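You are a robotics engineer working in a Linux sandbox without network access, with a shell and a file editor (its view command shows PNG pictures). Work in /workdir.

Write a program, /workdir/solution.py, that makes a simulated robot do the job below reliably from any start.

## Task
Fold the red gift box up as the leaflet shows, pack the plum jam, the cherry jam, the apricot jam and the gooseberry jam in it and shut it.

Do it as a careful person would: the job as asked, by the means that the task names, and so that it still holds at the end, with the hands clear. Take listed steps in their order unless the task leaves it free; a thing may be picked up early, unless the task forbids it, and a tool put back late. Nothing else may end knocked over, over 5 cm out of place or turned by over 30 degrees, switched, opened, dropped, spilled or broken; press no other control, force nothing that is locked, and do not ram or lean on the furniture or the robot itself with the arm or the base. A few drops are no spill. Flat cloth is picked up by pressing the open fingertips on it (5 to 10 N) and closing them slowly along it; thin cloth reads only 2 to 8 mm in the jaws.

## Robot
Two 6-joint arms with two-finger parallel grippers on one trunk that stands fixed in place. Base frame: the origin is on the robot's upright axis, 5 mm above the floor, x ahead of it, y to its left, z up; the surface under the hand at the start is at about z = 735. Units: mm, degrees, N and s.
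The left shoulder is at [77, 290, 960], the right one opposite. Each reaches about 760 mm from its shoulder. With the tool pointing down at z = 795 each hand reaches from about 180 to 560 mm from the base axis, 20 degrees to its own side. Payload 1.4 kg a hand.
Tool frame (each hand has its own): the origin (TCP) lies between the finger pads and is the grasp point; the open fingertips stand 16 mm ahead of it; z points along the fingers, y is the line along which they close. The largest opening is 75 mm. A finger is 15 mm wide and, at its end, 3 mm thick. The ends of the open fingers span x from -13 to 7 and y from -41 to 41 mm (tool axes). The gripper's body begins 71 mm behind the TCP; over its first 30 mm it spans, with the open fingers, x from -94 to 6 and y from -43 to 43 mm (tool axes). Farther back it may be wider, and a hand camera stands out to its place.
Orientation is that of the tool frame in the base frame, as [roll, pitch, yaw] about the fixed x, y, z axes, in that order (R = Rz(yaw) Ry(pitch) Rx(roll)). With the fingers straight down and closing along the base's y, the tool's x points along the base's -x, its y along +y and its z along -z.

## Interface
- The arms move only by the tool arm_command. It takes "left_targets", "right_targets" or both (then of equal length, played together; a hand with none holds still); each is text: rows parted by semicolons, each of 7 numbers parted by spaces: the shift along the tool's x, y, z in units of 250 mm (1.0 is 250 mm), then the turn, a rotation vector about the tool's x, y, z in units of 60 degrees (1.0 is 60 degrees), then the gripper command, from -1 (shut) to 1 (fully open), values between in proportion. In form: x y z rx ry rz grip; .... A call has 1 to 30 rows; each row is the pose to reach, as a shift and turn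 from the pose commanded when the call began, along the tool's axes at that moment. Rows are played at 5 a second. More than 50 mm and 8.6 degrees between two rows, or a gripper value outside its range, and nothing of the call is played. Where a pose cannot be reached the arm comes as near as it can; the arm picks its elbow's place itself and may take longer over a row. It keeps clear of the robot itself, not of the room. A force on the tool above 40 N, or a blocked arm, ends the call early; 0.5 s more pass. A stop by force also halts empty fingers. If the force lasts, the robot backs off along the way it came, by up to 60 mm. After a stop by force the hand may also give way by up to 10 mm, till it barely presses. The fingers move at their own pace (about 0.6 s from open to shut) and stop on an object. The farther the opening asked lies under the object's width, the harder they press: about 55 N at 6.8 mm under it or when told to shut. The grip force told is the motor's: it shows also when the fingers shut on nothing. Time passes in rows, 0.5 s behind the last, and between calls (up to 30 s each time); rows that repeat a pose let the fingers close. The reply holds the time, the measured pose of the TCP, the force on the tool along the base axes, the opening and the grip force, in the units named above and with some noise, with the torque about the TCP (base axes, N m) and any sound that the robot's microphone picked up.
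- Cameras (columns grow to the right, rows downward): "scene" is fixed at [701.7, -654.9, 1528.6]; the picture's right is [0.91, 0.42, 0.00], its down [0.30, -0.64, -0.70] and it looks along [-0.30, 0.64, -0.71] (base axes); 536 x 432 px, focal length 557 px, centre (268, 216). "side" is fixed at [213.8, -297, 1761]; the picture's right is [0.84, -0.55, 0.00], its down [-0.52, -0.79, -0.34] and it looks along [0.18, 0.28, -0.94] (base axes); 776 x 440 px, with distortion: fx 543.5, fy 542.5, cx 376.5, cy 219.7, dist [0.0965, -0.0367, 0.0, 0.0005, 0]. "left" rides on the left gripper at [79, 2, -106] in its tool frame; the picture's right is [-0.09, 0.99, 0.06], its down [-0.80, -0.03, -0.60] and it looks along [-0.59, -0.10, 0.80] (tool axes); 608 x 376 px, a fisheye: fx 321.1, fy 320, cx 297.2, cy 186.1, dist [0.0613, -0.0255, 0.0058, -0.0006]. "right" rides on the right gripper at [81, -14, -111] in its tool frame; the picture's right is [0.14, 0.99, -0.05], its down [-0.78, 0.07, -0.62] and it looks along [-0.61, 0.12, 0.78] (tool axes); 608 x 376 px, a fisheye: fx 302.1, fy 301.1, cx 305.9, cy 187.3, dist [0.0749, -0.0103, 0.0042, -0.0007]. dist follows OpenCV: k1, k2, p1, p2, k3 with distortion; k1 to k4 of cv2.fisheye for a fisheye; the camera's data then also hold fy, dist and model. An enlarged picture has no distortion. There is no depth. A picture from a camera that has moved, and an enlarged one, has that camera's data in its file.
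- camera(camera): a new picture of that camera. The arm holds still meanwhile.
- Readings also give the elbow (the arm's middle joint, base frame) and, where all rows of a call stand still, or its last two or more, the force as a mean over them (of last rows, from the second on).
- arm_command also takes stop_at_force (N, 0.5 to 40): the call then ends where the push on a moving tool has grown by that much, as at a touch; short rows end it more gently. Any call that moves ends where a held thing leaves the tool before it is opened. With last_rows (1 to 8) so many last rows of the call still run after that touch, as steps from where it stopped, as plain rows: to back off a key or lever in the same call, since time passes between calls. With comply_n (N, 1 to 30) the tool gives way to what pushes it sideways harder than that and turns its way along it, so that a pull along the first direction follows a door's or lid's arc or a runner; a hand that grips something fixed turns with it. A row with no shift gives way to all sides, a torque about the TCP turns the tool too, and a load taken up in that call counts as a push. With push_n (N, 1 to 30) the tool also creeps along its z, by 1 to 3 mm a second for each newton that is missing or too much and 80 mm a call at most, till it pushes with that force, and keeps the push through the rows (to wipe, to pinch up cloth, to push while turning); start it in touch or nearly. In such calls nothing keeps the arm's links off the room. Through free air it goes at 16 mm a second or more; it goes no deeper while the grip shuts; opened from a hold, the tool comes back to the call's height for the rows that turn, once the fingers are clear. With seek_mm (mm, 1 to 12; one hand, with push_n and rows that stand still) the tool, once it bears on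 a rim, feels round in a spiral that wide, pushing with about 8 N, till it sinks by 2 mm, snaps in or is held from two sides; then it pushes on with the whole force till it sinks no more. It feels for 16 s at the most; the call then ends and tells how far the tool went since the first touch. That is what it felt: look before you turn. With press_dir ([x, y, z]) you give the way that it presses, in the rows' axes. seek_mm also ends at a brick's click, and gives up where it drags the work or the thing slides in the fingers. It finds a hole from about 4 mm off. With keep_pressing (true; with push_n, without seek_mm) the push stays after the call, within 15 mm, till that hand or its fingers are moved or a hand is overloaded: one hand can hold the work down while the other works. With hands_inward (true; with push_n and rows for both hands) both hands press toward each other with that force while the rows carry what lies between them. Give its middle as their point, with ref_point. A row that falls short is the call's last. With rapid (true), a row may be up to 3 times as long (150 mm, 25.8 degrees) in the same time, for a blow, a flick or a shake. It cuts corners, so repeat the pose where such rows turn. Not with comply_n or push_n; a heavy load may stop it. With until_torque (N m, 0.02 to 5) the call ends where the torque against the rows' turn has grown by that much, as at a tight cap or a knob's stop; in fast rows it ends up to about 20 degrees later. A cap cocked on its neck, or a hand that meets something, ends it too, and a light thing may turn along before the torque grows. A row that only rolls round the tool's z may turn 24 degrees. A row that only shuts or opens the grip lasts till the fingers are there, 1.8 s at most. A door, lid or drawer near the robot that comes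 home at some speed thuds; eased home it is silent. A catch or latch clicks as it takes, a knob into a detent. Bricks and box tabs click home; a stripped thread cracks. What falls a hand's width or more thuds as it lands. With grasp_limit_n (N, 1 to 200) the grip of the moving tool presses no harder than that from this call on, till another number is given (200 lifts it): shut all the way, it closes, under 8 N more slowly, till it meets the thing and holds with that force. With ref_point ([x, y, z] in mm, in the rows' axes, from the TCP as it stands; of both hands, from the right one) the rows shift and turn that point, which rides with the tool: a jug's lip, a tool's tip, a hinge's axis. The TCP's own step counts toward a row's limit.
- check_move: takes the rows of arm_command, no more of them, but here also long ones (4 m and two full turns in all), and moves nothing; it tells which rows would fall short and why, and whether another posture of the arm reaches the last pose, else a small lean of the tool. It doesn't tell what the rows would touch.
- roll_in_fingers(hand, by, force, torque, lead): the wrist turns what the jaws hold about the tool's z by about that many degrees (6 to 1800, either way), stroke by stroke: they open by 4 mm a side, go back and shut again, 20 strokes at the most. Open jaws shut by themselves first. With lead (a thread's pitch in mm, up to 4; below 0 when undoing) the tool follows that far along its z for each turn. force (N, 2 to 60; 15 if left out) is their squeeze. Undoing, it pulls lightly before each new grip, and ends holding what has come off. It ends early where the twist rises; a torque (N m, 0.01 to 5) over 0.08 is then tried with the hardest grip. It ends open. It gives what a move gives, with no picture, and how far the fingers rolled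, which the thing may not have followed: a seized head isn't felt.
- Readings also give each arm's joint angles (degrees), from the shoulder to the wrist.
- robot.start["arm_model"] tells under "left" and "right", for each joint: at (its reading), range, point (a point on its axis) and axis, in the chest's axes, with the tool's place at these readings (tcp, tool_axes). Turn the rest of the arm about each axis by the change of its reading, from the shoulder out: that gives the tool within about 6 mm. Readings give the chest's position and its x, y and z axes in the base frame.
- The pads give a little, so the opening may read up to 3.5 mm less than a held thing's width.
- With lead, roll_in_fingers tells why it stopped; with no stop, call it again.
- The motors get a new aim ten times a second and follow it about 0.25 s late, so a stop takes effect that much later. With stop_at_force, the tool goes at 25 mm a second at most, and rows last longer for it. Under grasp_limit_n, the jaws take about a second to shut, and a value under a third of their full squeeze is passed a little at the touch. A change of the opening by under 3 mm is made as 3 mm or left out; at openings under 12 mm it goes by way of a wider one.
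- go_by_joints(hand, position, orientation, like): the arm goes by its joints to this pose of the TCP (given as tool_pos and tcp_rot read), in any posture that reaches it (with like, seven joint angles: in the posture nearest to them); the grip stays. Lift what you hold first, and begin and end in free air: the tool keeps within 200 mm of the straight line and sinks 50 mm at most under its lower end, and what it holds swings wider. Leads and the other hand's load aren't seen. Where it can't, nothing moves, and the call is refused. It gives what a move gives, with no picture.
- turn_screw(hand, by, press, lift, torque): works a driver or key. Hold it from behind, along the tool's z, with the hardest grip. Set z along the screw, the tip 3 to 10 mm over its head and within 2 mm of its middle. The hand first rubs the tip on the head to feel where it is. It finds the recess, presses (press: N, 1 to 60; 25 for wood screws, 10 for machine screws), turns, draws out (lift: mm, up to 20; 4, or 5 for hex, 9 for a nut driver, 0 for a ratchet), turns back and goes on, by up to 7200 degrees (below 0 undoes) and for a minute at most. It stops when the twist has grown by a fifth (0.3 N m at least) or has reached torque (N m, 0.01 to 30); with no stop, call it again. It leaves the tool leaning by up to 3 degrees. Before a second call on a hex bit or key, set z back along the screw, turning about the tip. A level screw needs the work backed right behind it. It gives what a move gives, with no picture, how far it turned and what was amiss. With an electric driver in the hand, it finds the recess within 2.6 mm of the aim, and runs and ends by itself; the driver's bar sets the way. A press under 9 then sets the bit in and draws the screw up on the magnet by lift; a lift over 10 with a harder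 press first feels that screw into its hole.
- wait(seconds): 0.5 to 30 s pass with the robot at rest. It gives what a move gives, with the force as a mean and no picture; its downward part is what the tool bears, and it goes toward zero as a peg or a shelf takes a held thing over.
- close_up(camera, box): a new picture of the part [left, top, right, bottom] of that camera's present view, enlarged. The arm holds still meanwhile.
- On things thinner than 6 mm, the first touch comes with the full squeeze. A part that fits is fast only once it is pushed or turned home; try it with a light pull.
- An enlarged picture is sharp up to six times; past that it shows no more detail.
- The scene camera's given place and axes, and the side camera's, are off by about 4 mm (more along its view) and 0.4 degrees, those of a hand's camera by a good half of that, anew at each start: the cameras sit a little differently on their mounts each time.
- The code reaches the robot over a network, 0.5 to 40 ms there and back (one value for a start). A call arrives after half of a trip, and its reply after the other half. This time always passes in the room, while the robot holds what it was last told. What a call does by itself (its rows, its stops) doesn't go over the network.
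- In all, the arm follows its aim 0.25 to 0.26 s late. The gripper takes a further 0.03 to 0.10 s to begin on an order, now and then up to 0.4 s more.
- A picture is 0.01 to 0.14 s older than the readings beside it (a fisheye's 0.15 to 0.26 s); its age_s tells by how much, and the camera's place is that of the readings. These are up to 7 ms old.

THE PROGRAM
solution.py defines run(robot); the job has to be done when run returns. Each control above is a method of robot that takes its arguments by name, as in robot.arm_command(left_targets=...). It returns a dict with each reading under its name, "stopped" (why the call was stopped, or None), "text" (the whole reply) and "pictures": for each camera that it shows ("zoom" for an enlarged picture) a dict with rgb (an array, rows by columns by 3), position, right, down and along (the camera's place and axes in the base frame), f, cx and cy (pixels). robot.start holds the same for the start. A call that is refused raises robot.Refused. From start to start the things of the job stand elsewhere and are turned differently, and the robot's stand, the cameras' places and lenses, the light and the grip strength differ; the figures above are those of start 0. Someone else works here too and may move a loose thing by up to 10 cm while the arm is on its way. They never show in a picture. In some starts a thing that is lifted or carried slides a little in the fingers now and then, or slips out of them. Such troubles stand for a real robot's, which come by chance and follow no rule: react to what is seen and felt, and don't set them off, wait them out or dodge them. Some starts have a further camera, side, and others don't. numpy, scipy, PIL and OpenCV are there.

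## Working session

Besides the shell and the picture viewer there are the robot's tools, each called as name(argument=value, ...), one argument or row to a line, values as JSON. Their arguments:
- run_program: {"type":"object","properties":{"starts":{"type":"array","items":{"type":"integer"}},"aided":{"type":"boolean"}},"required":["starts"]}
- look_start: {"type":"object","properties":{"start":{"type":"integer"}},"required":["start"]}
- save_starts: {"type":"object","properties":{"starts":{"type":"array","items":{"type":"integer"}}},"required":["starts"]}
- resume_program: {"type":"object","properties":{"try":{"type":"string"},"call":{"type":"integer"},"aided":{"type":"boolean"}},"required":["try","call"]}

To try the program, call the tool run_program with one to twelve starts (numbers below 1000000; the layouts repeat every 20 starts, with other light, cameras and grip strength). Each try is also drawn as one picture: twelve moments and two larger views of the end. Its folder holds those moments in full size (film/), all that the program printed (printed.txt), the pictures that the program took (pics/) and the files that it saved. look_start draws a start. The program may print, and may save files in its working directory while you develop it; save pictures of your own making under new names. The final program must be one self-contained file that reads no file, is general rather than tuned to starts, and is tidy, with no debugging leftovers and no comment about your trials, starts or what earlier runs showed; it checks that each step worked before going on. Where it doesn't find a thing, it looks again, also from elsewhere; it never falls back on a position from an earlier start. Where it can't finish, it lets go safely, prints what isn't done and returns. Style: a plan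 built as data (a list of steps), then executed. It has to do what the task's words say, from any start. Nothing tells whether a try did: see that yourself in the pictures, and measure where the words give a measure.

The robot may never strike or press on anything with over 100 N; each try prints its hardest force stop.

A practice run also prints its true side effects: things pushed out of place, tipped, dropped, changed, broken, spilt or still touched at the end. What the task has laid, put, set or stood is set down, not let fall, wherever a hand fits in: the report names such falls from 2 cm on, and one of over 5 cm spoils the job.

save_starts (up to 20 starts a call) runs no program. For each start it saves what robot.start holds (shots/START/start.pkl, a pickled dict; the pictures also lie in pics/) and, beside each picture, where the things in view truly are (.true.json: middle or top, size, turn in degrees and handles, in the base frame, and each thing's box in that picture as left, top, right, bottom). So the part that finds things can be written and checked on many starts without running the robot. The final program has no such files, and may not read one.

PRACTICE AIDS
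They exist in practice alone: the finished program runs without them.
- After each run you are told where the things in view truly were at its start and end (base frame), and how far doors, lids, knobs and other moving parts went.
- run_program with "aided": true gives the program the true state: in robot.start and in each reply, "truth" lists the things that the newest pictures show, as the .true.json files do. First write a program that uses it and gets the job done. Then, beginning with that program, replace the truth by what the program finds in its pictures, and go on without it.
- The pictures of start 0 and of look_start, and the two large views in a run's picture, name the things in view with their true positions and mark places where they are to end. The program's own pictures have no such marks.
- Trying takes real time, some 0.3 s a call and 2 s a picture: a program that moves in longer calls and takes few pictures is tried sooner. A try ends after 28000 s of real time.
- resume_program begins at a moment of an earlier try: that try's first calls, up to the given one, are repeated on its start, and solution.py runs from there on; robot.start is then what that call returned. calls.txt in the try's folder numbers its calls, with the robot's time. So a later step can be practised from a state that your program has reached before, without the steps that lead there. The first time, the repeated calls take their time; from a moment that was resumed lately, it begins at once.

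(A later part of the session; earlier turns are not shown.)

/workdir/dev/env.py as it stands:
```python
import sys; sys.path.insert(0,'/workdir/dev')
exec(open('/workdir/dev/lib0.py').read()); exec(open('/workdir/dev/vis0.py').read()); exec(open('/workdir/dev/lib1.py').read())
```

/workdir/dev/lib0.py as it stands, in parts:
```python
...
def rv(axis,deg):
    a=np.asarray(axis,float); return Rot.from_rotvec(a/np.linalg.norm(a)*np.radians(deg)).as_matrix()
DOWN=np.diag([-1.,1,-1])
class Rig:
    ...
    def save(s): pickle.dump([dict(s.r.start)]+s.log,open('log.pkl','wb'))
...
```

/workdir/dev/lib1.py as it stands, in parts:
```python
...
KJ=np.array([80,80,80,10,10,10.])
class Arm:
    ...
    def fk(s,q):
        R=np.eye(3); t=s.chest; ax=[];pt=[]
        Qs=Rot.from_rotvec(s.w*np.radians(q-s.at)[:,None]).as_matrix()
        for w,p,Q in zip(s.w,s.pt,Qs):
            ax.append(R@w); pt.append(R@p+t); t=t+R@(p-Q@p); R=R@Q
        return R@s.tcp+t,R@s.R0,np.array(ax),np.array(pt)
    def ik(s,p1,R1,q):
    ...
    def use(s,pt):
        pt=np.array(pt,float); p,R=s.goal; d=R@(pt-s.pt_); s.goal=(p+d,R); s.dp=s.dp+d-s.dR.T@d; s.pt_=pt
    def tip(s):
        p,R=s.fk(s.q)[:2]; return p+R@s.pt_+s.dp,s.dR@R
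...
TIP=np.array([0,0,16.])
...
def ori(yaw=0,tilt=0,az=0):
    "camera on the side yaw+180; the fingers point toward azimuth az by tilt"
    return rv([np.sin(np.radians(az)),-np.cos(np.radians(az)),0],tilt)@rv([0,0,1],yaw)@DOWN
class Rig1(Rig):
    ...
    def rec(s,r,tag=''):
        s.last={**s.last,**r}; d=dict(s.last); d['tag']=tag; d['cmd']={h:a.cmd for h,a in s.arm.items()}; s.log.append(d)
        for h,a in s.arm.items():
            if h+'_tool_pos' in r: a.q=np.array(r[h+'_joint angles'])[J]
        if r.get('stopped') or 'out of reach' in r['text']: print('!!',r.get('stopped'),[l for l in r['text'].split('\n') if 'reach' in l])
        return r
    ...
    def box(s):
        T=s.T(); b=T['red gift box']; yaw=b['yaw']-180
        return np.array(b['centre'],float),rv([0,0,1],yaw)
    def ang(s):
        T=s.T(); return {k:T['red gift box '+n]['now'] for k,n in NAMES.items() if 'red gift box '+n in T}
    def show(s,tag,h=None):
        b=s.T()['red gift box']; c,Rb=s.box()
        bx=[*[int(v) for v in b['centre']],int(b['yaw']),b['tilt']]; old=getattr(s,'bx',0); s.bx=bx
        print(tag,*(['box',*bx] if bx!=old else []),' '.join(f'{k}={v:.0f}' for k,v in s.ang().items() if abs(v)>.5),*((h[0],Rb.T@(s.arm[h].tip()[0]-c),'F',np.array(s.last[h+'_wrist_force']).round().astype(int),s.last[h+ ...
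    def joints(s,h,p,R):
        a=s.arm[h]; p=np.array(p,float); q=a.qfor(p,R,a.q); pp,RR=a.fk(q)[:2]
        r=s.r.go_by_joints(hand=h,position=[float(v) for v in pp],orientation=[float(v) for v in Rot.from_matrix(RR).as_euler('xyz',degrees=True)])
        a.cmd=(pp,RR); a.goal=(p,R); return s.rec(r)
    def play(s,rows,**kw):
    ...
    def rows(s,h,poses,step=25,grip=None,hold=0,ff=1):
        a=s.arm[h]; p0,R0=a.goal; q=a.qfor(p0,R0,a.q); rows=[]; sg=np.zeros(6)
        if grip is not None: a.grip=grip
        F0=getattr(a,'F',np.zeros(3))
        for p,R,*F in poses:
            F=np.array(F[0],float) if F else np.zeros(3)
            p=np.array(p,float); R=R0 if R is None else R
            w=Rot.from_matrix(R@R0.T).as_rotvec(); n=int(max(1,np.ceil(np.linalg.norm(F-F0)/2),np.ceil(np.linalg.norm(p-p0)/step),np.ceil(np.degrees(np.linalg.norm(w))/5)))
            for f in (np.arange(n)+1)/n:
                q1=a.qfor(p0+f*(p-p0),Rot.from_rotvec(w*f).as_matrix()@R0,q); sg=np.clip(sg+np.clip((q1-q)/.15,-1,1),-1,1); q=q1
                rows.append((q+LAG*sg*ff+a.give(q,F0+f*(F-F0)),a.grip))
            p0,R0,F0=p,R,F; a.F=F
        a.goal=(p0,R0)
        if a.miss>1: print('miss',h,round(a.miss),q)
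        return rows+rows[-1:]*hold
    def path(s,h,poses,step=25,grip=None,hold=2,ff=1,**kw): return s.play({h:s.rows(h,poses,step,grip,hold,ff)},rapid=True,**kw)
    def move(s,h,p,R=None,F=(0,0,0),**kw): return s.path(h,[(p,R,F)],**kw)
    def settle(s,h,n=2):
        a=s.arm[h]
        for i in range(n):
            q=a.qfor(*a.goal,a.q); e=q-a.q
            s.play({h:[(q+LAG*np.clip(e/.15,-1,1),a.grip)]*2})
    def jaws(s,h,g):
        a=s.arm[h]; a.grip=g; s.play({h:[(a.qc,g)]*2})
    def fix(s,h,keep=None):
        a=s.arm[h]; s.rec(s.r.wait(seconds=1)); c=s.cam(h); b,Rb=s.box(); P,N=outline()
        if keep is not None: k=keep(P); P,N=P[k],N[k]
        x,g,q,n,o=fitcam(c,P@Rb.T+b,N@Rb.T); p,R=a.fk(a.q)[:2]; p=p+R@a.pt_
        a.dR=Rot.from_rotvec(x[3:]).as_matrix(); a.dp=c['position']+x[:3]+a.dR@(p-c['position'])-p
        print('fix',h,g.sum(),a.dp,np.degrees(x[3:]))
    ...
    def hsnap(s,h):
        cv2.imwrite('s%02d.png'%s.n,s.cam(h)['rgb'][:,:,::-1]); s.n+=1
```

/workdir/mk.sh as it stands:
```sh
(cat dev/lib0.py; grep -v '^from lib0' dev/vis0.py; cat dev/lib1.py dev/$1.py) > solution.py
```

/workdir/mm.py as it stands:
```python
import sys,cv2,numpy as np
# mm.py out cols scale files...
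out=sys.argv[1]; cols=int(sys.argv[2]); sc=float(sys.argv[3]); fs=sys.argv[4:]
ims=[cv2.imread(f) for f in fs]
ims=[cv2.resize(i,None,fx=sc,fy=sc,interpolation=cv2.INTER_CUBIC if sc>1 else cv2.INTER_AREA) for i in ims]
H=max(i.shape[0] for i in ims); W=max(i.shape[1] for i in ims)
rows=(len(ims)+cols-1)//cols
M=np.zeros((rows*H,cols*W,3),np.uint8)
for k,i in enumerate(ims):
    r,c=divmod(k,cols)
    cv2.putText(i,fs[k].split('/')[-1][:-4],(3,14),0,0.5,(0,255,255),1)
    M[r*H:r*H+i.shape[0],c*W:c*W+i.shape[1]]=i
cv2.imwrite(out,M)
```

View /workdir/m.png

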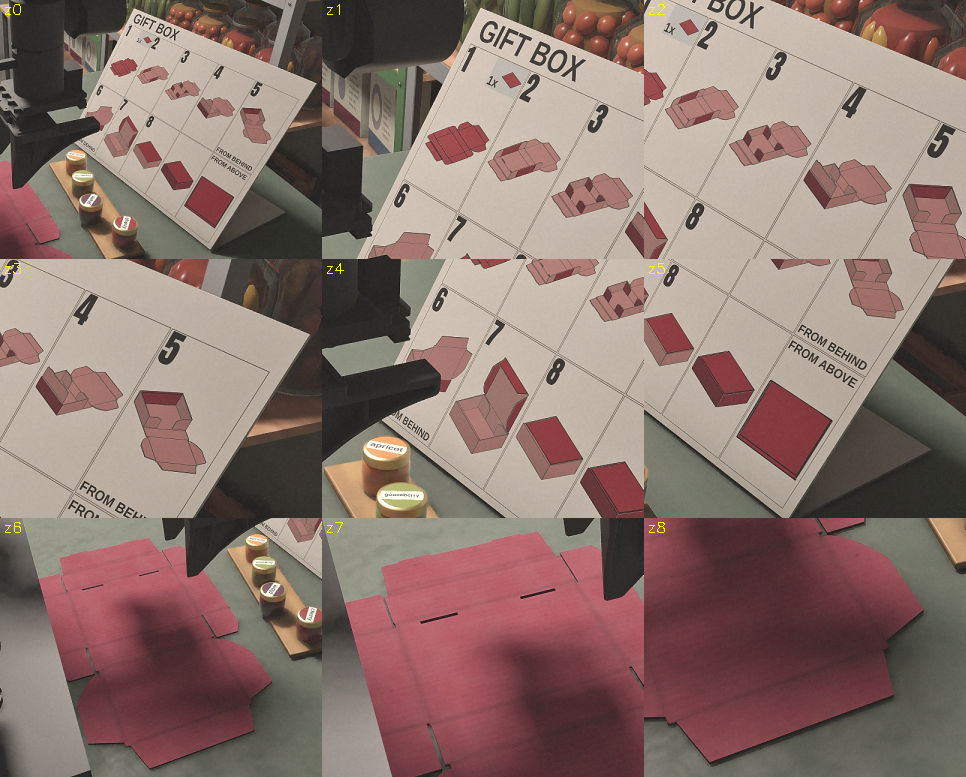

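```bash
cd /workdir && python3 -c "import mujoco" 2>&1 | tail -1; python3 -c "import numba" 2>&1 | tail -1; python3 -c "import numpy,scipy,cv2,sys;print(numpy.__version__,scipy.__version__,cv2.__version__,sys.version)"
cat > dev/e4.py <<'EOF'
def run(robot):
    g=Rig1(robot); L,R='left','right'; a=g.arm[L]
    g.joints(L,[330,200,900],DOWN)
    W=lambda u,v,z:g.box()[0]+g.box()[1]@[u,v,z]
    O=lambda t,k=10:g.box()[1]@rv([0,1,0],t)@ori(-90,k,-90)
    g.path(L,[(W(60,100,130),O(0))],grip=1); g.fix(L)
    v=10; a.use([0,-38.5,16])
    for N,end in((10,-30),(16,-30),(16,-45)):
        g.move(L,W(74,v,14),O(4),grip=1); g.settle(L,1)
        g.move(L,W(74,v,1.5),F=(0,0,-18),step=3); p=a.tip()[0]; g.show('down',L)
        g.move(L,p,F=(0,0,-18),grip=-1,grasp_limit_n=N,hold=5); g.show('shut',L)
        g.path(L,[(p,O(end),(0,0,-18))],hold=0); g.show(f'roll',L); g.hsnap(L)
        g.jaws(L,1); g.show('open',L); g.move(L,p+[0,0,60],step=10); g.show('off',L)
        if g.ang()['LS']>8: break
    g.rec(robot.wait(seconds=10)); g.show('wait')
    g.save()
EOF
sh mk.sh e4
```

```text
ModuleNotFoundError: No module named 'numba'
2.3.5 1.16.1 4.12.0 3.13.15 (main, Aug  5 2026, 12:25:43) [GCC 15.3.0]
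```

run_program(
  starts=[0],
  aided=true,
)

```text
start 0: the program ran to its end; ended at 60 s after 29 calls; force stops 0; side effects: none; picture: runs/015_start0/film.png
truly, at the start (base frame, mm): red gift box middle [324.0, 86.0, 736.0], turned 172.0 degrees; plum jam middle [549.0, 5.0, 762.0], turned -7.0 degrees; red gift box inside top [324.0, 85.0, 738.0], turned 172.0 degrees; cherry jam middle [508.0, -134.0, 762.0], turned -163.0 degrees; apricot jam middle [525.0, -67.0, 762.0], turned -78.0 degrees; gooseberry jam middle [574.0, 80.0, 762.0], turned -99.0 degrees; red gift box front wall middle [339.0, 187.0, 736.0], turned to -0.0 degrees (shut 90.0, open 0.0); red gift box wall top middle [343.0, 216.0, 736.0], turned to -0.0 degrees (shut 90.0, open 0.0); red gift box right side middle [208.0, 103.0, 736.0], turned to 0.0 degrees (shut 90.0, open 0.0); red gift box right front ear middle [223.0, 205.0, 736.0], turned to -0.0 degrees (shut 90.0, open 0.0); red gift box inner wall middle [347.0, 244.0, 736.0], turned to -0.0 degrees (shut 90.0, open 0.0); red gift box left side middle [440.0, 69.0, 736.0], turned to 0.0 degrees (shut 90.0, open 0.0); red gift box back wall middle [309.0, -15.0, 736.0], turned to -0.0 degrees (shut 90.0, open 0.0); red gift box left front ear middle [455.0, 170.0, 736.0], turned to -0.0 degrees (shut 90.0, open 0.0); red gift box right back ear middle [193.0, 3.0, 736.0], turned to 0.0 degrees (shut 90.0, open 0.0); red gift box left back ear middle [425.0, -32.0, 736.0], turned to 0.0 degrees (shut 90.0, open 0.0)
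truly, at the end (base frame, mm): red gift box middle [256.0, 104.0, 736.0], turned -178.0 degrees; plum jam middle [549.0, 5.0, 762.0], turned -7.0 degrees; red gift box inside top [256.0, 102.0, 738.0], turned -178.0 degrees; cherry jam middle [508.0, -134.0, 762.0], turned -163.0 degrees; apricot jam middle [525.0, -67.0, 762.0], turned -78.0 degrees; gooseberry jam middle [574.0, 80.0, 762.0], turned -99.0 degrees; red gift box left side middle [373.0, 109.0, 740.0], turned to 8.3 degrees (shut 90.0, open 0.0); red gift box left back ear middle [377.0, 7.0, 740.0], turned to 0.0 degrees (shut 90.0, open 0.0); red gift box left front ear middle [368.0, 211.0, 740.0], turned to 0.0 degrees (shut 90.0, open 0.0); red gift box front wall middle [251.0, 206.0, 736.0], turned to 0.0 degrees (shut 90.0, open 0.0); red gift box back wall middle [260.0, 2.0, 736.0], turned to -0.0 degrees (shut 90.0, open 0.0); red gift box wall top middle [250.0, 235.0, 736.0], turned to -0.0 degrees (shut 90.0, open 0.0); red gift box inner wall middle [249.0, 263.0, 736.0], turned to -0.0 degrees (shut 90.0, open 0.0); red gift box left lid wing middle [371.0, -94.0, 736.0], turned to 0.0 degrees (shut 90.0, open 0.0); jam board middle [546.0, -39.0, 739.0], turned -108.0 degrees; red gift box lid middle [264.0, -95.0, 736.0], turned to 0.0 degrees (shut 90.0, open 0.0)
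truly, parts that move: red gift box front wall turns from 90 (shut) to 0 (open) degrees: -0 at the start, -0 to -0 on the way, 0 at the end; red gift box wall top turns from 90 (shut) to 0 (open) degrees: -0 at the start, -0 to -0 on the way, -0 at the end; red gift box right side turns from 90 (shut) to 0 (open) degrees: 0 at the start, 0 to 0 on the way, 0 at the end; red gift box right front ear turns from 90 (shut) to 0 (open) degrees: -0 at the start, -0 to -0 on the way, 0 at the end; red gift box inner wall turns from 90 (shut) to 0 (open) degrees: -0 at the start, -0 to -0 on the way, -0 at the end; red gift box left side turns from 90 (shut) to 0 (open) degrees: 0 at the start, 0 to 8.3 on the way, 8.3 at the end; red gift box back wall turns from 90 (shut) to 0 (open) degrees: -0 at the start, -0 to -0 on the way, -0 at the end; red gift box left front ear turns from 90 (shut) to 0 (open) degrees: -0 at the start, -0 to -0 on the way, 0 at the end
fix left 77 [ 0.7 -2.1 -2.6] [-0.2  0.5 -2.2]
down box 324 86 736 172 0  l [73.7 12.  -1. ] F [-3 -1 21] 74.5
shut box 328 86 736 171 0  l [73.4 13.9 -2.1] F [-1 -1 21] 56.3
roll box 328 87 736 171 0 LS=3 l [ 59.6  11.3 -10.4] F [ 4 -3  9] 31.6
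open box 327 87 736 171 0 LS=3 l [77.5 10.3 -0.6] F [ 3 -2 10] 74.2
off box 306 92 736 175 0 LS=3 l [91.8  1.6 58.7] F [ 0  0 -3] 75.1
down LS=3 l [73.5 11.9 -1.1] F [-3 -1 22] 74.5
shut box 310 93 736 174 0 LS=3 l [73.2 12.8 -1.8] F [-2 -2 21] 56.8
roll box 307 94 736 174 0 LS=8 l [64.4 10.3 -9.6] F [ 4 -2  8] 35.4
open box 305 94 736 175 0 LS=8 l [80.6  7.7 -0.5] F [ 4 -2 10] 73.7
off box 285 98 736 178 0 LS=8 l [94.7  0.9 57.7] F [ 0  0 -3] 74.5
down LS=8 l [71.1 13.  -0.3] F [-4  1 20] 73.9
shut box 287 99 736 178 0 LS=8 l [73.4 12.5 -0.8] F [ 1 -2 15] 57.4
roll box 275 101 736 179 0 LS=8 l [ 62.   14.6 -18.4] F [ 2 -2 14] 25.5
open box 276 101 736 179 0 LS=8 l [79.2 11.2 -3.3] F [ 2 -2 16] 73.9
off box 256 104 736 -178 0 LS=8 l [101.2  -4.3  59.5] F [ 0  0 -4] 75.1
wait LS=8
```

```bash
cd /workdir && python3 -c "import mujoco;print(mujoco.__version__)"; tail -n 14 runs/015_start0/calls.txt | cut -c1-100
cat > dev/e5.py <<'EOF'
def run(robot):
    print([k for k in robot.start])
    if 'arm_model' not in robot.start:
        st=pickle.load(open('/workdir/shots/0/start.pkl','rb'))
        for k in st: robot.start.setdefault(k,st[k])
    g=Rig1(robot); L,R='left','right'; a=g.arm[L]; g.show('start')
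EOF
sh mk.sh e5
```

```text
3.10.0
16 29.2 s arm_command
17 31.4 s arm_command
18 31.4 s camera
19 32.5 s arm_command
20 35.2 s arm_command
21 37.5 s arm_command
22 38.4 s arm_command
23 41.2 s arm_command
24 42.9 s arm_command
25 45.4 s arm_command
26 45.4 s camera
27 46.7 s arm_command
28 49.4 s arm_command
29 59.9 s wait
```

resume_program(
  try="015_start0",
  call=20,
  aided=true,
)

```text
start 0: the program ran to its end; ended at 35 s after 0 calls; force stops 0; side effects: none; picture: runs/016_start0/film.png
truly, at the start (base frame, mm): red gift box middle [324.0, 86.0, 736.0], turned 172.0 degrees; plum jam middle [549.0, 5.0, 762.0], turned -7.0 degrees; red gift box inside top [324.0, 85.0, 738.0], turned 172.0 degrees; cherry jam middle [508.0, -134.0, 762.0], turned -163.0 degrees; apricot jam middle [525.0, -67.0, 762.0], turned -78.0 degrees; gooseberry jam middle [574.0, 80.0, 762.0], turned -99.0 degrees; red gift box front wall middle [339.0, 187.0, 736.0], turned to -0.0 degrees (shut 90.0, open 0.0); red gift box wall top middle [343.0, 216.0, 736.0], turned to -0.0 degrees (shut 90.0, open 0.0); red gift box right side middle [208.0, 103.0, 736.0], turned to 0.0 degrees (shut 90.0, open 0.0); red gift box right front ear middle [223.0, 205.0, 736.0], turned to -0.0 degrees (shut 90.0, open 0.0); red gift box inner wall middle [347.0, 244.0, 736.0], turned to -0.0 degrees (shut 90.0, open 0.0); red gift box left side middle [440.0, 69.0, 736.0], turned to 0.0 degrees (shut 90.0, open 0.0); red gift box back wall middle [309.0, -15.0, 736.0], turned to -0.0 degrees (shut 90.0, open 0.0); red gift box left front ear middle [455.0, 170.0, 736.0], turned to -0.0 degrees (shut 90.0, open 0.0); red gift box right back ear middle [193.0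, 3.0, 736.0], turned to 0.0 degrees (shut 90.0, open 0.0); red gift box left back ear middle [425.0, -32.0, 736.0], turned to 0.0 degrees (shut 90.0, open 0.0)
truly, at the end (base frame, mm): red gift box middle [285.0, 98.0, 736.0], turned 178.0 degrees; plum jam middle [549.0, 5.0, 762.0], turned -7.0 degrees; red gift box inside top [285.0, 97.0, 738.0], turned 178.0 degrees; cherry jam middle [508.0, -134.0, 762.0], turned -163.0 degrees; apricot jam middle [525.0, -67.0, 762.0], turned -78.0 degrees; gooseberry jam middle [574.0, 80.0, 762.0], turned -99.0 degrees; red gift box left side middle [402.0, 94.0, 740.0], turned to 7.9 degrees (shut 90.0, open 0.0); red gift box left front ear middle [406.0, 197.0, 740.0], turned to 0.0 degrees (shut 90.0, open 0.0); red gift box left back ear middle [399.0, -8.0, 740.0], turned to 0.0 degrees (shut 90.0, open 0.0); red gift box front wall middle [289.0, 200.0, 736.0], turned to 0.0 degrees (shut 90.0, open 0.0); red gift box back wall middle [282.0, -4.0, 736.0], turned to -0.0 degrees (shut 90.0, open 0.0); red gift box wall top middle [290.0, 229.0, 736.0], turned to -0.0 degrees (shut 90.0, open 0.0); jam board middle [546.0, -39.0, 739.0], turned -108.0 degrees; red gift box inner wall middle [291.0, 258.0, 736.0], turned to 0.0 degrees (shut 90.0, open 0.0); red gift box left lid wing middle [385.0, -108.0, 736.0], turned to 0.0 degrees (shut 90.0, open 0.0); red gift box lid middle [278.0, -101.0, 736.0], turned to 0.0 degrees (shut 90.0, open 0.0)
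truly, parts that move: red gift box front wall turns from 90 (shut) to 0 (open) degrees: -0 at the start, -0 to -0 on the way, 0 at the end; red gift box wall top turns from 90 (shut) to 0 (open) degrees: -0 at the start, -0 to -0 on the way, -0 at the end; red gift box right side turns from 90 (shut) to 0 (open) degrees: 0 at the start, 0 to 0 on the way, 0 at the end; red gift box right front ear turns from 90 (shut) to 0 (open) degrees: -0 at the start, -0 to -0 on the way, -0 at the end; red gift box inner wall turns from 90 (shut) to 0 (open) degrees: -0 at the start, -0 to -0 on the way, 0 at the end; red gift box left side turns from 90 (shut) to 0 (open) degrees: 0 at the start, 0 to 7.9 on the way, 7.9 at the end; red gift box back wall turns from 90 (shut) to 0 (open) degrees: -0 at the start, -0 to -0 on the way, -0 at the end; red gift box left front ear turns from 90 (shut) to 0 (open) degrees: -0 at the start, -0 to -0 on the way, 0 at the end
['stopped', 'text', 't', 'left_tool_pos', 'left_tcp_rot', 'left_wrist_force', 'left_mean force', 'left_ft_torque', 'left_finger_gap', 'left_finger_force', 'left_joint angles', 'left_elbow', 'right_tool_pos', 'right_tcp_rot', 'right_wrist_force', 'right_mean force', 'right_ft_torque', 'right_finger_gap', 'right_finger_force', 'right_joint angles', 'right_elbow', "left joints allow a turn about the tool's z of", 'chest position', 'chest axes', 'truth', 'pictures', 'arm_model']
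start box 285 98 736 178 0 LS=8
```

```bash
cd /workdir && cat > dev/e5.py <<'EOF'
def run(robot):
    g=Rig1(robot); L,R='left','right'; a=g.arm[L]
    g.joints(L,[330,200,900],DOWN); g.joints(R,[330,-250,900],DOWN)
    c,Rb=g.box(); W=lambda u,v,z:g.box()[0]+g.box()[1]@[u,v,z]
    O=lambda t,k=10:g.box()[1]@rv([0,1,0],t)@ori(-90,k,-90)
    g.move(R,W(10,-130,140),Rb@ori(70,10,90),grip=-1); g.fix(R)
    g.move(R,W(10,-45,15),Rb@ori(45,40,90)); g.settle(R,1); g.move(R,W(10,-45,1),F=(0,0,-12),step=3); g.show('hold',R)
    g.path(L,[(W(100,120,130),O(10))],grip=-1); g.fix(L)
    v=45
    g.move(L,W(156,v,20),O(30,25));g.move(L,W(156,v,-1.5),F=(0,0,-4),step=3); g.show('down',L)
    for u in(140,130,120):
        g.move(L,W(u,v,-1.5),F=(-2,0,-3),step=3); g.show(f'u{u}',L)
    g.hsnap(L)
    arc=lambda t,r=30:W(91.5+r*np.cos(np.radians(t)),v,r*np.sin(np.radians(t)))
    for t in(45,70,90,115,140):
        g.path(L,[(arc(k),O(30+max(0,k-100)*.8,25)) for k in range(20,t+1,5)]); g.show(f'arc{t}',L)
        g.path(L,[(arc(k),O(30+max(0,k-100)*.8,25)) for k in range(t,19,-5)]); g.show(f'  rel',L)
    g.rec(robot.wait(seconds=10)); g.show('wait')
    g.path(L,[(arc(k),O(30+max(0,k-100)*.8,25)) for k in range(20,t+1,5)]); g.show(f'arc{t}',L); g.hsnap(L)
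    g.rec(robot.wait(seconds=20)); g.show('wait',L)
    g.path(L,[(arc(k),O(30+max(0,k-100)*.8,25)) for k in range(t,19,-5)]); g.show(f'  rel',L)
    g.rec(robot.wait(seconds=30)); g.show('wait')
    g.rec(robot.wait(seconds=30)); g.show('wait')
    g.save()
EOF
sed -i "s/if a.miss>1: print/if a.miss>30: print/" dev/lib1.py; sh mk.sh e5
```

```text
(no output)
```

resume_program(
  try="015_start0",
  call=20,
  aided=true,
)

```text
start 0: the program ran to its end; ended at 209 s after 34 calls; force stops 0; side effects: jam box is still touched; picture: runs/017_start0/film.png
truly, at the start (base frame, mm): red gift box middle [324.0, 86.0, 736.0], turned 172.0 degrees; plum jam middle [549.0, 5.0, 762.0], turned -7.0 degrees; red gift box inside top [324.0, 85.0, 738.0], turned 172.0 degrees; cherry jam middle [508.0, -134.0, 762.0], turned -163.0 degrees; apricot jam middle [525.0, -67.0, 762.0], turned -78.0 degrees; gooseberry jam middle [574.0, 80.0, 762.0], turned -99.0 degrees; red gift box front wall middle [339.0, 187.0, 736.0], turned to -0.0 degrees (shut 90.0, open 0.0); red gift box wall top middle [343.0, 216.0, 736.0], turned to -0.0 degrees (shut 90.0, open 0.0); red gift box right side middle [208.0, 103.0, 736.0], turned to 0.0 degrees (shut 90.0, open 0.0); red gift box right front ear middle [223.0, 205.0, 736.0], turned to -0.0 degrees (shut 90.0, open 0.0); red gift box inner wall middle [347.0, 244.0, 736.0], turned to -0.0 degrees (shut 90.0, open 0.0); red gift box left side middle [440.0, 69.0, 736.0], turned to 0.0 degrees (shut 90.0, open 0.0); red gift box back wall middle [309.0, -15.0, 736.0], turned to -0.0 degrees (shut 90.0, open 0.0); red gift box left front ear middle [455.0, 170.0, 736.0], turned to -0.0 degrees (shut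 90.0, open 0.0); red gift box right back ear middle [193.0, 3.0, 736.0], turned to 0.0 degrees (shut 90.0, open 0.0); red gift box left back ear middle [425.0, -32.0, 736.0], turned to 0.0 degrees (shut 90.0, open 0.0)
truly, at the end (base frame, mm): red gift box middle [261.0, 98.0, 736.0], turned -171.0 degrees; plum jam middle [549.0, 5.0, 762.0], turned -7.0 degrees; red gift box inside top [261.0, 96.0, 738.0], turned -171.0 degrees; cherry jam middle [508.0, -134.0, 762.0], turned -163.0 degrees; apricot jam middle [525.0, -67.0, 762.0], turned -78.0 degrees; gooseberry jam middle [574.0, 80.0, 762.0], turned -99.0 degrees; red gift box back wall middle [277.0, -3.0, 736.0], turned to 0.0 degrees (shut 90.0, open 0.0); red gift box left front ear middle [359.0, 218.0, 741.0], turned to 0.0 degrees (shut 90.0, open 0.0); red gift box left side middle [376.0, 117.0, 741.0], turned to 10.1 degrees (shut 90.0, open 0.0); red gift box left back ear middle [392.0, 16.0, 741.0], turned to 0.0 degrees (shut 90.0, open 0.0); red gift box lid middle [292.0, -99.0, 736.0], turned to -0.0 degrees (shut 90.0, open 0.0); red gift box front wall middle [244.0, 199.0, 736.0], turned to 0.0 degrees (shut 90.0, open 0.0); red gift box right back ear middle [161.0, -21.0, 736.0], turned to 0.0 degrees (shut 90.0, open 0.0); red gift box right side middle [145.0, 79.0, 736.0], turned to 0.0 degrees (shut 90.0, open 0.0); red gift box wall top middle [240.0, 227.0, 736.0], turned to -0.0 degrees (shut 90.0, open 0.0); red gift box left lid wing middle [398.0, -85.0, 736.0], turned to 0.0 degrees (shut 90.0, open 0.0)
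truly, parts that move: red gift box front wall turns from 90 (shut) to 0 (open) degrees: -0 at the start, -0 to -0 on the way, 0 at the end; red gift box wall top turns from 90 (shut) to 0 (open) degrees: -0 at the start, -0 to -0 on the way, -0 at the end; red gift box right side turns from 90 (shut) to 0 (open) degrees: 0 at the start, 0 to 0.1 on the way, 0 at the end; red gift box right front ear turns from 90 (shut) to 0 (open) degrees: -0 at the start, -0 to -0 on the way, 0 at the end; red gift box inner wall turns from 90 (shut) to 0 (open) degrees: -0 at the start, -0 to -0 on the way, -0 at the end; red gift box left side turns from 90 (shut) to 0 (open) degrees: 0 at the start, 0 to 27.6 on the way, 10.1 at the end; red gift box back wall turns from 90 (shut) to 0 (open) degrees: -0 at the start, -0 to -0 on the way, 0 at the end; red gift box left front ear turns from 90 (shut) to 0 (open) degrees: -0 at the start, -0 to -0 on the way, 0 at the end
fix right 37 [ -4.7 -11.8  -6.6] [-3.3 -1.1  0.9]
hold box 285 99 736 178 0 LS=8 r [  9.2 -48.4   3.7] F [-1 -6 20] 
fix left 71 [ 2.  -4.2 -2.7] [-1.2  0.4 -2.7]
down LS=8 l [156.5  44.4  -1.9] F [-1  0  7] 
u140 LS=8 l [154.9  42.6  -0. ] F [11 -1  3] 
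u130 LS=8 l [147.9  43.4  -0.2] F [10 -1  2] 
u120 LS=8 l [143.6  43.3  -0.1] F [11  0  4] 
arc45 box 285 100 736 178 0 LS=18 l [138.   43.6  10.4] F [12  0 -3] 
  rel box 284 100 736 178 0 LS=17 l [138.8  45.5   7.9] F [-6  1  1] 
arc70 box 284 100 736 179 0 LS=24 l [136.   43.2  15.5] F [12  1 -2] 
  rel box 283 101 736 179 0 LS=16 l [139.6  45.4   7.3] F [-6  1  1] 
arc90 box 280 101 736 -180 0 LS=27 l [135.4  43.7  18.4] F [11  2 -3] 
  rel box 277 101 736 -179 0 LS=16 l [139.2  46.8   7.7] F [-6  1  1] 
arc115 box 272 101 736 -177 0 LS=28 l [132.8  43.6  15.6] F [0 3 2] 
  rel box 260 97 736 -171 0 LS=12 l [139.2  39.6  10.9] F [-6  1  2] 
arc140 LS=10 l [68.1 45.5 20.2] F [-4  0  2] 
  rel LS=10 l [124.2  45.4   9.1] F [-2  1  2] 
wait LS=10
arc140 LS=10 l [68.6 45.9 20.7] F [-5  0  2] 
wait LS=10 l [68.6 45.6 20.8] F [-5  0  2] 
  rel box 260 98 736 -171 0 LS=10 l [125.2  43.6   9.6] F [-4  0  1] 
wait box 261 98 736 -171 0 LS=10
wait LS=10
```

```bash
cd /workdir && python3 mm.py m.png 2 0.9 runs/015_start0/s0[012].png runs/017_start0/s00.png
```

```text
(no output)
```

View /workdir/m.png

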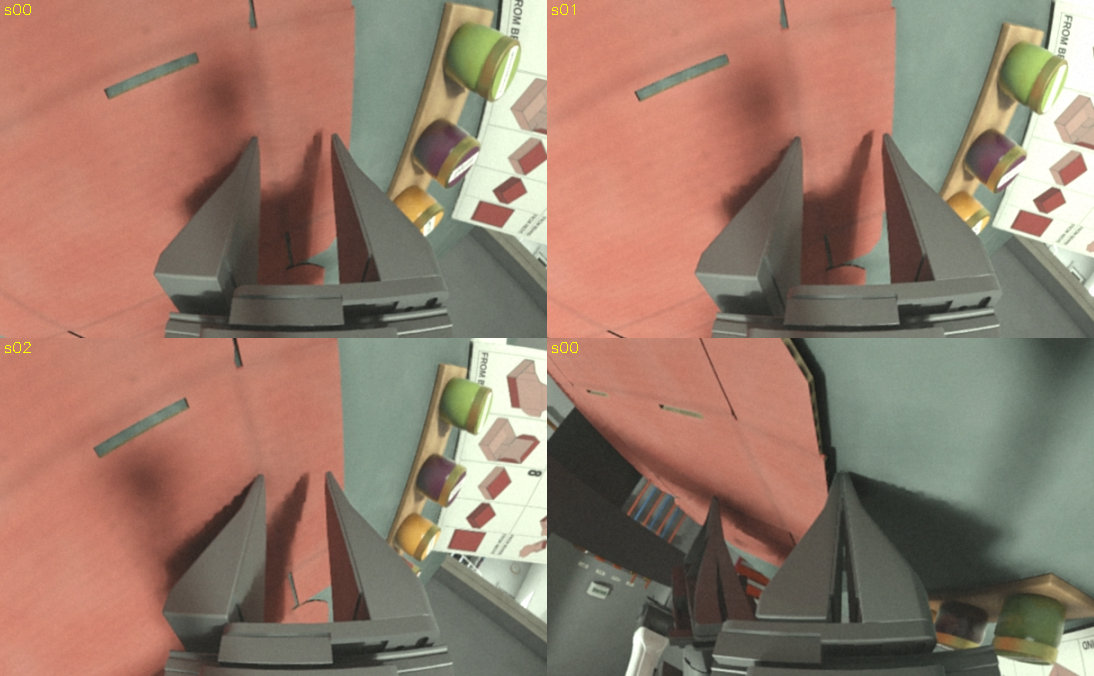

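```bash
cd /workdir && cat > dev/an10.py <<'EOF'
exec(open('/workdir/dev/env.py').read())
np.set_printoptions(suppress=True,precision=2,linewidth=200)
L=pickle.load(open(sys.argv[1]+'/log.pkl','rb')); h=sys.argv[2]; a=Arm(h,L[0]); q0=None
for d in L[int(sys.argv[3]):int(sys.argv[4])]:
    q=np.array(d[h+'_joint angles'])[J]
    if q0 is not None and (q==q0).all(): continue
    p,R,ax,pt=a.fk(q); tau=np.cross(ax,p-pt)@np.array(d[h+'_wrist_force'])/1000+ax@np.array(d[h+'_ft_torque'])
    pc,Rc=d['cmd'][h]; qc=a.ik(pc+Rc@TIP,Rc,q)
    T={t['name']:t for t in d['truth']}
    print(T['red gift box left side']['now'],'tau',tau,'Kdq',KJ*np.radians(q-qc),'dq',np.round(q-q0,0) if q0 is not None else '',d[h+'_finger_force']); q0=q
EOF
python3 dev/an10.py runs/017_start0 left 10 30; python3 dev/an10.py runs/015_start0 left 4 22
```

```text
7.9 tau [ 0.29  0.69  2.18  1.54 -0.15  0.31] Kdq [ 0.23 -1.12  0.46 -0.01  0.11  0.04] dq  0.0
7.9 tau [0.92 1.26 2.28 1.96 0.03 0.36] Kdq [ 0.4  -1.45  0.8  -0.07  0.17  0.06] dq [ -0.  42. -45.  16. -18.   3.] 0.1
7.9 tau [ 0.18 -2.6  -0.74  0.91 -0.36  0.19] Kdq [ 0.19 -3.46 -1.24  0.52 -0.18  0.03] dq [ 0.  2.  0. -3.  0.  0.] 0.0
7.9 tau [-1.38 -3.47 -3.75 -2.04  0.08 -0.36] Kdq [-0.93 -1.2  -2.6  -0.41  0.08 -0.18] dq [ 0. -6. 10. -8. -0.  1.] 0.6
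7.9 tau [-1.31 -3.06 -3.62 -2.03  0.08 -0.38] Kdq [-1.18 -0.99 -3.23 -0.43  0.04 -0.16] dq [ 0. -3.  5. -3.  0.  0.] 1.0
7.9 tau [-1.57 -3.65 -4.09 -2.08  0.19 -0.4 ] Kdq [-1.44 -1.15 -3.54 -0.57  0.05 -0.2 ] dq [ 0. -3.  5. -4. -0.  0.] 1.3
17.8 tau [-1.84 -1.02 -3.37 -2.89  0.46 -0.6 ] Kdq [-1.3   1.94 -1.8  -0.8   0.18 -0.28] dq [ 0. -3.  4. -1.  0. -0.] 0.0
16.8 tau [ 0.39  0.7   1.78  1.44 -0.11  0.27] Kdq [ 0.   -2.16  0.71 -0.61 -0.02 -0.03] dq [-0.  2. -3.  3.  0. -1.] 0.0
24.1 tau [-2.13 -1.46 -3.49 -2.64  0.54 -0.53] Kdq [-1.66  2.2  -2.49 -1.    0.32 -0.37] dq [ 0. -5.  8. -6.  0.  1.] 0.1
15.8 tau [ 0.57  0.76  1.82  1.4  -0.12  0.29] Kdq [-0.03 -2.15  0.74 -0.61  0.11 -0.04] dq [-0.  4. -6.  4.  0. -0.] 0.2
26.9 tau [-2.19 -1.11 -3.39 -2.66  0.67 -0.58] Kdq [-1.77  1.48 -2.33 -1.2   0.45 -0.36] dq [ 0. -8. 12. -8.  0.  1.] 0.1
16.4 tau [ 0.33  0.58  1.67  1.34 -0.01  0.22] Kdq [-0.03 -1.87  0.37 -0.38  0.13 -0.07] dq [-1.  7. -9.  8.  0. -1.] 0.1
27.6 tau [-1.09 -0.94 -0.34  0.19  0.41  0.02] Kdq [-1.12 -2.83 -1.59 -1.49  0.63 -0.19] dq [-1.  0. -1.  4. -3. -2.] 0.1
12.2 tau [ 0.63  0.62  2.08  1.71 -0.06  0.35] Kdq [ 0.35 -1.91  1.04  0.13  0.14  0.08] dq [ 0. -4.  8. -7.  2.  5.] 0.5
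10.2 tau [0.75 0.26 1.04 0.72 0.04 0.07] Kdq [ 0.56 -1.01 -0.6   0.    0.19 -0.15] dq [ -3.  12.  -5.  20. -13.  -1.] 0.1
10.2 tau [ 0.08 -0.17  0.66  0.76 -0.1   0.13] Kdq [ 0.3  -1.2   0.55  0.14 -0.11  0.05] dq [  2. -17.  16. -29.  10.   6.] 0.0
10.2 tau [ 0.33 -0.53  0.18  0.54 -0.34  0.19] Kdq [ 0.3  -1.2   0.55  0.14 -0.09  0.05] dq [0. 0. 0. 0. 0. 0.] 0.1
10.1 tau [0.75 0.19 1.26 0.95 0.09 0.09] Kdq [ 0.28 -0.59 -1.16  0.1   0.16 -0.24] dq [ -2.  18. -16.  30. -10.  -6.] 0.0
0.0 tau [-0.16  0.29  1.76  1.41  0.11  0.28] Kdq [ 0.21 -1.45  1.09 -0.09  0.13  0.07] dq  0.0
0.0 tau [-0.43  0.35  1.64  1.36  0.21  0.17] Kdq [-0.36 -1.97  2.5  -0.11  0.13 -0.1 ] dq [  9.  28. -18.  -8.  -1.  12.] 0.1
0.0 tau [ 0.    0.73  2.01  1.52 -0.07  0.29] Kdq [ 0.16 -1.83  1.66 -0.13 -0.13  0.08] dq [-0.  0. -1.  1.  0. -1.] 0.1
0.0 tau [ 1.17 -8.96 -4.21  0.21  0.12  0.04] Kdq [ 0.55 -8.39 -3.54  0.94  0.05  0.12] dq [ 0.  2.  1. -3.  1.  0.] 0.1
0.0 tau [ 0.73 -8.02 -3.62  0.84 -0.02  0.22] Kdq [ 1.07 -7.73 -4.08  0.9   0.1   0.23] dq [-0.  0.  0. -1.  0. -1.] 10.0
3.4 tau [ 0.22 -4.29 -4.09 -1.87  0.29 -0.32] Kdq [-0.03 -4.27 -3.35 -1.6   0.32 -0.23] dq [  8. -19.  45. -54.  14.   2.] 0.1
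3.4 tau [ 0.02 -4.69 -4.14 -1.87  0.44 -0.38] Kdq [-0.17 -4.69 -4.61 -1.91  0.66 -0.37] dq [-0. -0. -1. -2.  2. -1.] 0.0
3.4 tau [-0.25  0.96  0.64  0.15 -0.07  0.1 ] Kdq [-0.1   1.66  0.89 -0.11 -0.14  0.06] dq [ -0. -10.  -4.  16.  -2.   1.] 0.1
3.4 tau [0.15 0.51 2.1  1.63 0.01 0.32] Kdq [ 0.41 -1.7   1.45 -0.12  0.11  0.09] dq [ -8.  24. -33.  39. -16.   1.] 0.0
3.4 tau [ 0.13  0.38  1.41  1.13 -0.12  0.17] Kdq [ 0.03 -1.39  0.91  0.05 -0.1  -0.1 ] dq [ 0.  0.  0. -1.  1.  1.] 0.0
3.4 tau [ 0.98 -8.66 -4.08  0.2   0.26  0.05] Kdq [ 0.76 -7.89 -3.57  0.93  0.07  0.21] dq [ 0.  2.  1. -2.  1. -0.] 0.0
3.3 tau [ 0.92 -7.63 -3.46  0.74 -0.17  0.24] Kdq [ 1.12 -7.72 -3.98  0.89  0.06  0.26] dq [-0. -0.  0. -1. -0. -1.] 11.6
7.9 tau [ 0.04 -3.77 -3.74 -1.7   0.36 -0.34] Kdq [-0.21 -3.66 -3.95 -1.47  0.35 -0.26] dq [  9. -17.  41. -51.  16.   3.] 0.1
7.9 tau [-0.14 -4.45 -4.01 -1.8   0.57 -0.38] Kdq [-0.21 -4.35 -4.79 -1.73  0.68 -0.38] dq [ 0. -0. -1. -2.  2. -1.] 0.2
7.9 tau [ 0.06  0.96  0.8   0.26 -0.23  0.09] Kdq [-0.14  2.09  0.51 -0.07 -0.13  0.05] dq [ -0. -11.  -4.  17.  -2.   1.] 0.1
7.9 tau [ 0.38  0.9   2.31  1.57 -0.14  0.32] Kdq [ 0.48 -1.58  1.04 -0.08  0.11  0.06] dq [ -9.  22. -29.  35. -18.   0.] 0.1
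```

```bash
cd /workdir && cat > dev/e4.py <<'EOF'
def run(robot):
    g=Rig1(robot); L,R='left','right'; a=g.arm[L]
    g.joints(L,[330,200,900],DOWN)
    W=lambda u,v,z:g.box()[0]+g.box()[1]@[u,v,z]
    Rb=g.box()[1]
    O=lambda t,k=10:Rb@rv([0,1,0],t)@ori(-90,k,-90)
    g.path(L,[(W(60,100,130),O(0))],grip=1); g.fix(L)
    v=10; a.use([0,-38.5,16]); P=(0,0,-24)
    g.move(L,W(68,v,14),O(3),grip=1); g.settle(L,1)
    g.move(L,W(68,v,1.5),F=P,step=3); p=a.tip()[0]; g.show('down',L)
    g.move(L,p,F=P,grip=-1,grasp_limit_n=8,hold=5); g.show('shut',L); g.hsnap(L)
    g0=g.last['left_finger_gap']; a.use([0,-g0/2-1,16]); p=a.tip()[0]; print(g.last['left_finger_force'])
    def seq(l):
        rows=[]
        for t,gap in l:
            a.use([0,-gap/2-1,16]); rows+=g.rows(L,[(p,O(t),P)],grip=gap/37.5-1)
        g.play({L:rows},grasp_limit_n=200); g.show(f'roll {t} {gap:.0f} f={g.last["left_finger_force"]}',L)
    seq([(3-2*i,g0-2-i*.5) for i in range(1,7)])
    seq([(3-2*i,g0-2-i*.5) for i in range(7,13)])
    seq([(3-2*i,g0-2-i*.5) for i in range(13,19)]); g.hsnap(L)
    seq([(3-2*i,g0-2-i*.5) for i in range(19,25)]); g.hsnap(L)
    g.jaws(L,1); g.show('open',L)
    g.move(L,p,F=(0,0,0)); g.move(L,p+[0,0,10]);  g.show('open',L)
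    g.save()
EOF
sh mk.sh e4
```

```text
(no output)
```

run_program(
  starts=[0],
  aided=true,
)

```text
start 0: the program ran to its end; ended at 28 s after 18 calls; force stops 0; side effects: jam box is still touched; picture: runs/018_start0/film.png
truly, at the start (base frame, mm): red gift box middle [324.0, 86.0, 736.0], turned 172.0 degrees; plum jam middle [549.0, 5.0, 762.0], turned -7.0 degrees; red gift box inside top [324.0, 85.0, 738.0], turned 172.0 degrees; cherry jam middle [508.0, -134.0, 762.0], turned -163.0 degrees; apricot jam middle [525.0, -67.0, 762.0], turned -78.0 degrees; gooseberry jam middle [574.0, 80.0, 762.0], turned -99.0 degrees; red gift box front wall middle [339.0, 187.0, 736.0], turned to -0.0 degrees (shut 90.0, open 0.0); red gift box wall top middle [343.0, 216.0, 736.0], turned to -0.0 degrees (shut 90.0, open 0.0); red gift box right side middle [208.0, 103.0, 736.0], turned to 0.0 degrees (shut 90.0, open 0.0); red gift box right front ear middle [223.0, 205.0, 736.0], turned to -0.0 degrees (shut 90.0, open 0.0); red gift box inner wall middle [347.0, 244.0, 736.0], turned to -0.0 degrees (shut 90.0, open 0.0); red gift box left side middle [440.0, 69.0, 736.0], turned to 0.0 degrees (shut 90.0, open 0.0); red gift box back wall middle [309.0, -15.0, 736.0], turned to -0.0 degrees (shut 90.0, open 0.0); red gift box left front ear middle [455.0, 170.0, 736.0], turned to -0.0 degrees (shut 90.0, open 0.0); red gift box right back ear middle [193.0, 3.0, 736.0], turned to 0.0 degrees (shut 90.0, open 0.0); red gift box left back ear middle [425.0, -32.0, 736.0], turned to 0.0 degrees (shut 90.0, open 0.0)
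truly, at the end (base frame, mm): red gift box middle [325.0, 86.0, 736.0], turned 172.0 degrees; plum jam middle [549.0, 5.0, 762.0], turned -7.0 degrees; red gift box inside top [325.0, 85.0, 738.0], turned 172.0 degrees; cherry jam middle [508.0, -134.0, 762.0], turned -163.0 degrees; apricot jam middle [525.0, -67.0, 762.0], turned -78.0 degrees; gooseberry jam middle [574.0, 80.0, 762.0], turned -99.0 degrees; red gift box left side middle [441.0, 69.0, 736.0], turned to 0.1 degrees (shut 90.0, open 0.0); red gift box left front ear middle [456.0, 171.0, 736.0], turned to 0.0 degrees (shut 90.0, open 0.0); red gift box front wall middle [340.0, 188.0, 736.0], turned to 0.0 degrees (shut 90.0, open 0.0); red gift box left back ear middle [426.0, -31.0, 736.0], turned to 0.0 degrees (shut 90.0, open 0.0); red gift box wall top middle [345.0, 216.0, 736.0], turned to -0.0 degrees (shut 90.0, open 0.0); red gift box back wall middle [310.0, -15.0, 736.0], turned to -0.0 degrees (shut 90.0, open 0.0); red gift box inner wall middle [349.0, 244.0, 736.0], turned to -0.0 degrees (shut 90.0, open 0.0); jam board middle [546.0, -39.0, 739.0], turned -108.0 degrees; red gift box right side middle [209.0, 104.0, 736.0], turned to 0.0 degrees (shut 90.0, open 0.0); red gift box right front ear middle [225.0, 205.0, 736.0], turned to 0.0 degrees (shut 90.0, open 0.0)
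truly, parts that move: red gift box front wall turns from 90 (shut) to 0 (open) degrees: -0 at the start, -0 to -0 on the way, 0 at the end; red gift box wall top turns from 90 (shut) to 0 (open) degrees: -0 at the start, -0 to -0 on the way, -0 at the end; red gift box right side turns from 90 (shut) to 0 (open) degrees: 0 at the start, 0 to 0 on the way, 0 at the end; red gift box right front ear turns from 90 (shut) to 0 (open) degrees: -0 at the start, -0 to -0 on the way, 0 at the end; red gift box inner wall turns from 90 (shut) to 0 (open) degrees: -0 at the start, -0 to -0 on the way, -0 at the end; red gift box left side turns from 90 (shut) to 0 (open) degrees: 0 at the start, 0 to 0.1 on the way, 0.1 at the end; red gift box back wall turns from 90 (shut) to 0 (open) degrees: -0 at the start, -0 to -0 on the way, -0 at the end; red gift box left front ear turns from 90 (shut) to 0 (open) degrees: -0 at the start, -0 to -0 on the way, 0 at the end
fix left 81 [ 0.7 -3.3 -3. ] [ 0.   0.6 -2.5]
down box 324 86 736 172 0  l [67.1 14.2 -3.8] F [-1 -2 26] 74.5
shut box 325 86 736 171 0  l [66.1 16.1 -4.2] F [-3 -3 28] 72.5
5.2
roll -9 68 f=0.2  l [64.6 14.5 -2.9] F [ 1 -2 24] 67.3
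roll -21 64 f=0.0  l [60.3 14.4 -3.8] F [ 1 -1 23] 63.2
roll -33 62 f=0.0  l [60.2 14.5 -3.7] F [ 1 -1 23] 62.9
roll -45 58 f=0.1  l [56.4 16.1 -9.2] F [-3 -2 29] 58.3
open  l [61.9 15.7 -3.8] F [-4 -1 31] 73.4
open box 325 86 736 172 0  l [69.4 13.7  9.9] F [ 2 -3 -3] 74.8
```

```bash
cd /workdir && cat > dev/e4.py <<'EOF'
def run(robot):
    g=Rig1(robot); L,R='left','right'; a=g.arm[L]
    g.joints(L,[330,200,900],DOWN)
    W=lambda u,v,z:g.box()[0]+g.box()[1]@[u,v,z]
    Rb=g.box()[1]
    for sg,N,Pz in((1,14,22),(-1,22,28)):
        O=lambda t,k=5:Rb@rv([0,1,0],t*sg)@ori(-90,k,-90)
        a.use(TIP); g.path(L,[(W(60*sg,100,130),O(0))],grip=1); g.fix(L)
        v=10; a.use([0,-38.5*sg,16]); P=(0,0,-Pz); nm='LS' if sg>0 else 'RS'
        g.move(L,W(71*sg,v,14),O(3),grip=1); g.settle(L,1)
        g.move(L,W(71*sg,v,1.5),F=(0,0,-6),step=3); p=a.tip()[0]; g.show('down',L)
        g.move(L,p,F=(0,0,-6),grip=-1,grasp_limit_n=6,hold=5); g.show('shut',L)
        g.move(L,p,F=P,grip=-1); g.show('press',L)
        g0=g.last['left_finger_gap']; a.use([0,(-g0/2-1)*sg,16]); p=a.goal[0]
        for t in range(3,-46,-3):
            g.move(L,p,O(t),F=P,hold=0,grasp_limit_n=N); print(f'({t} {g.ang()[nm]:.0f} g{g.last["left_finger_gap"]} f{g.last["left_finger_force"]:.0f})',end='')
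            if t in(3,-9,-21): g.hsnap(L)
            if g.last['left_finger_gap']<35: break
        print(); g.jaws(L,1); g.show('open',L)
        g.move(L,p,F=(0,0,0)); g.move(L,p+[0,0,70]);  g.show('open',L)
    g.save()
EOF
sh mk.sh e4
```

```text
(no output)
```

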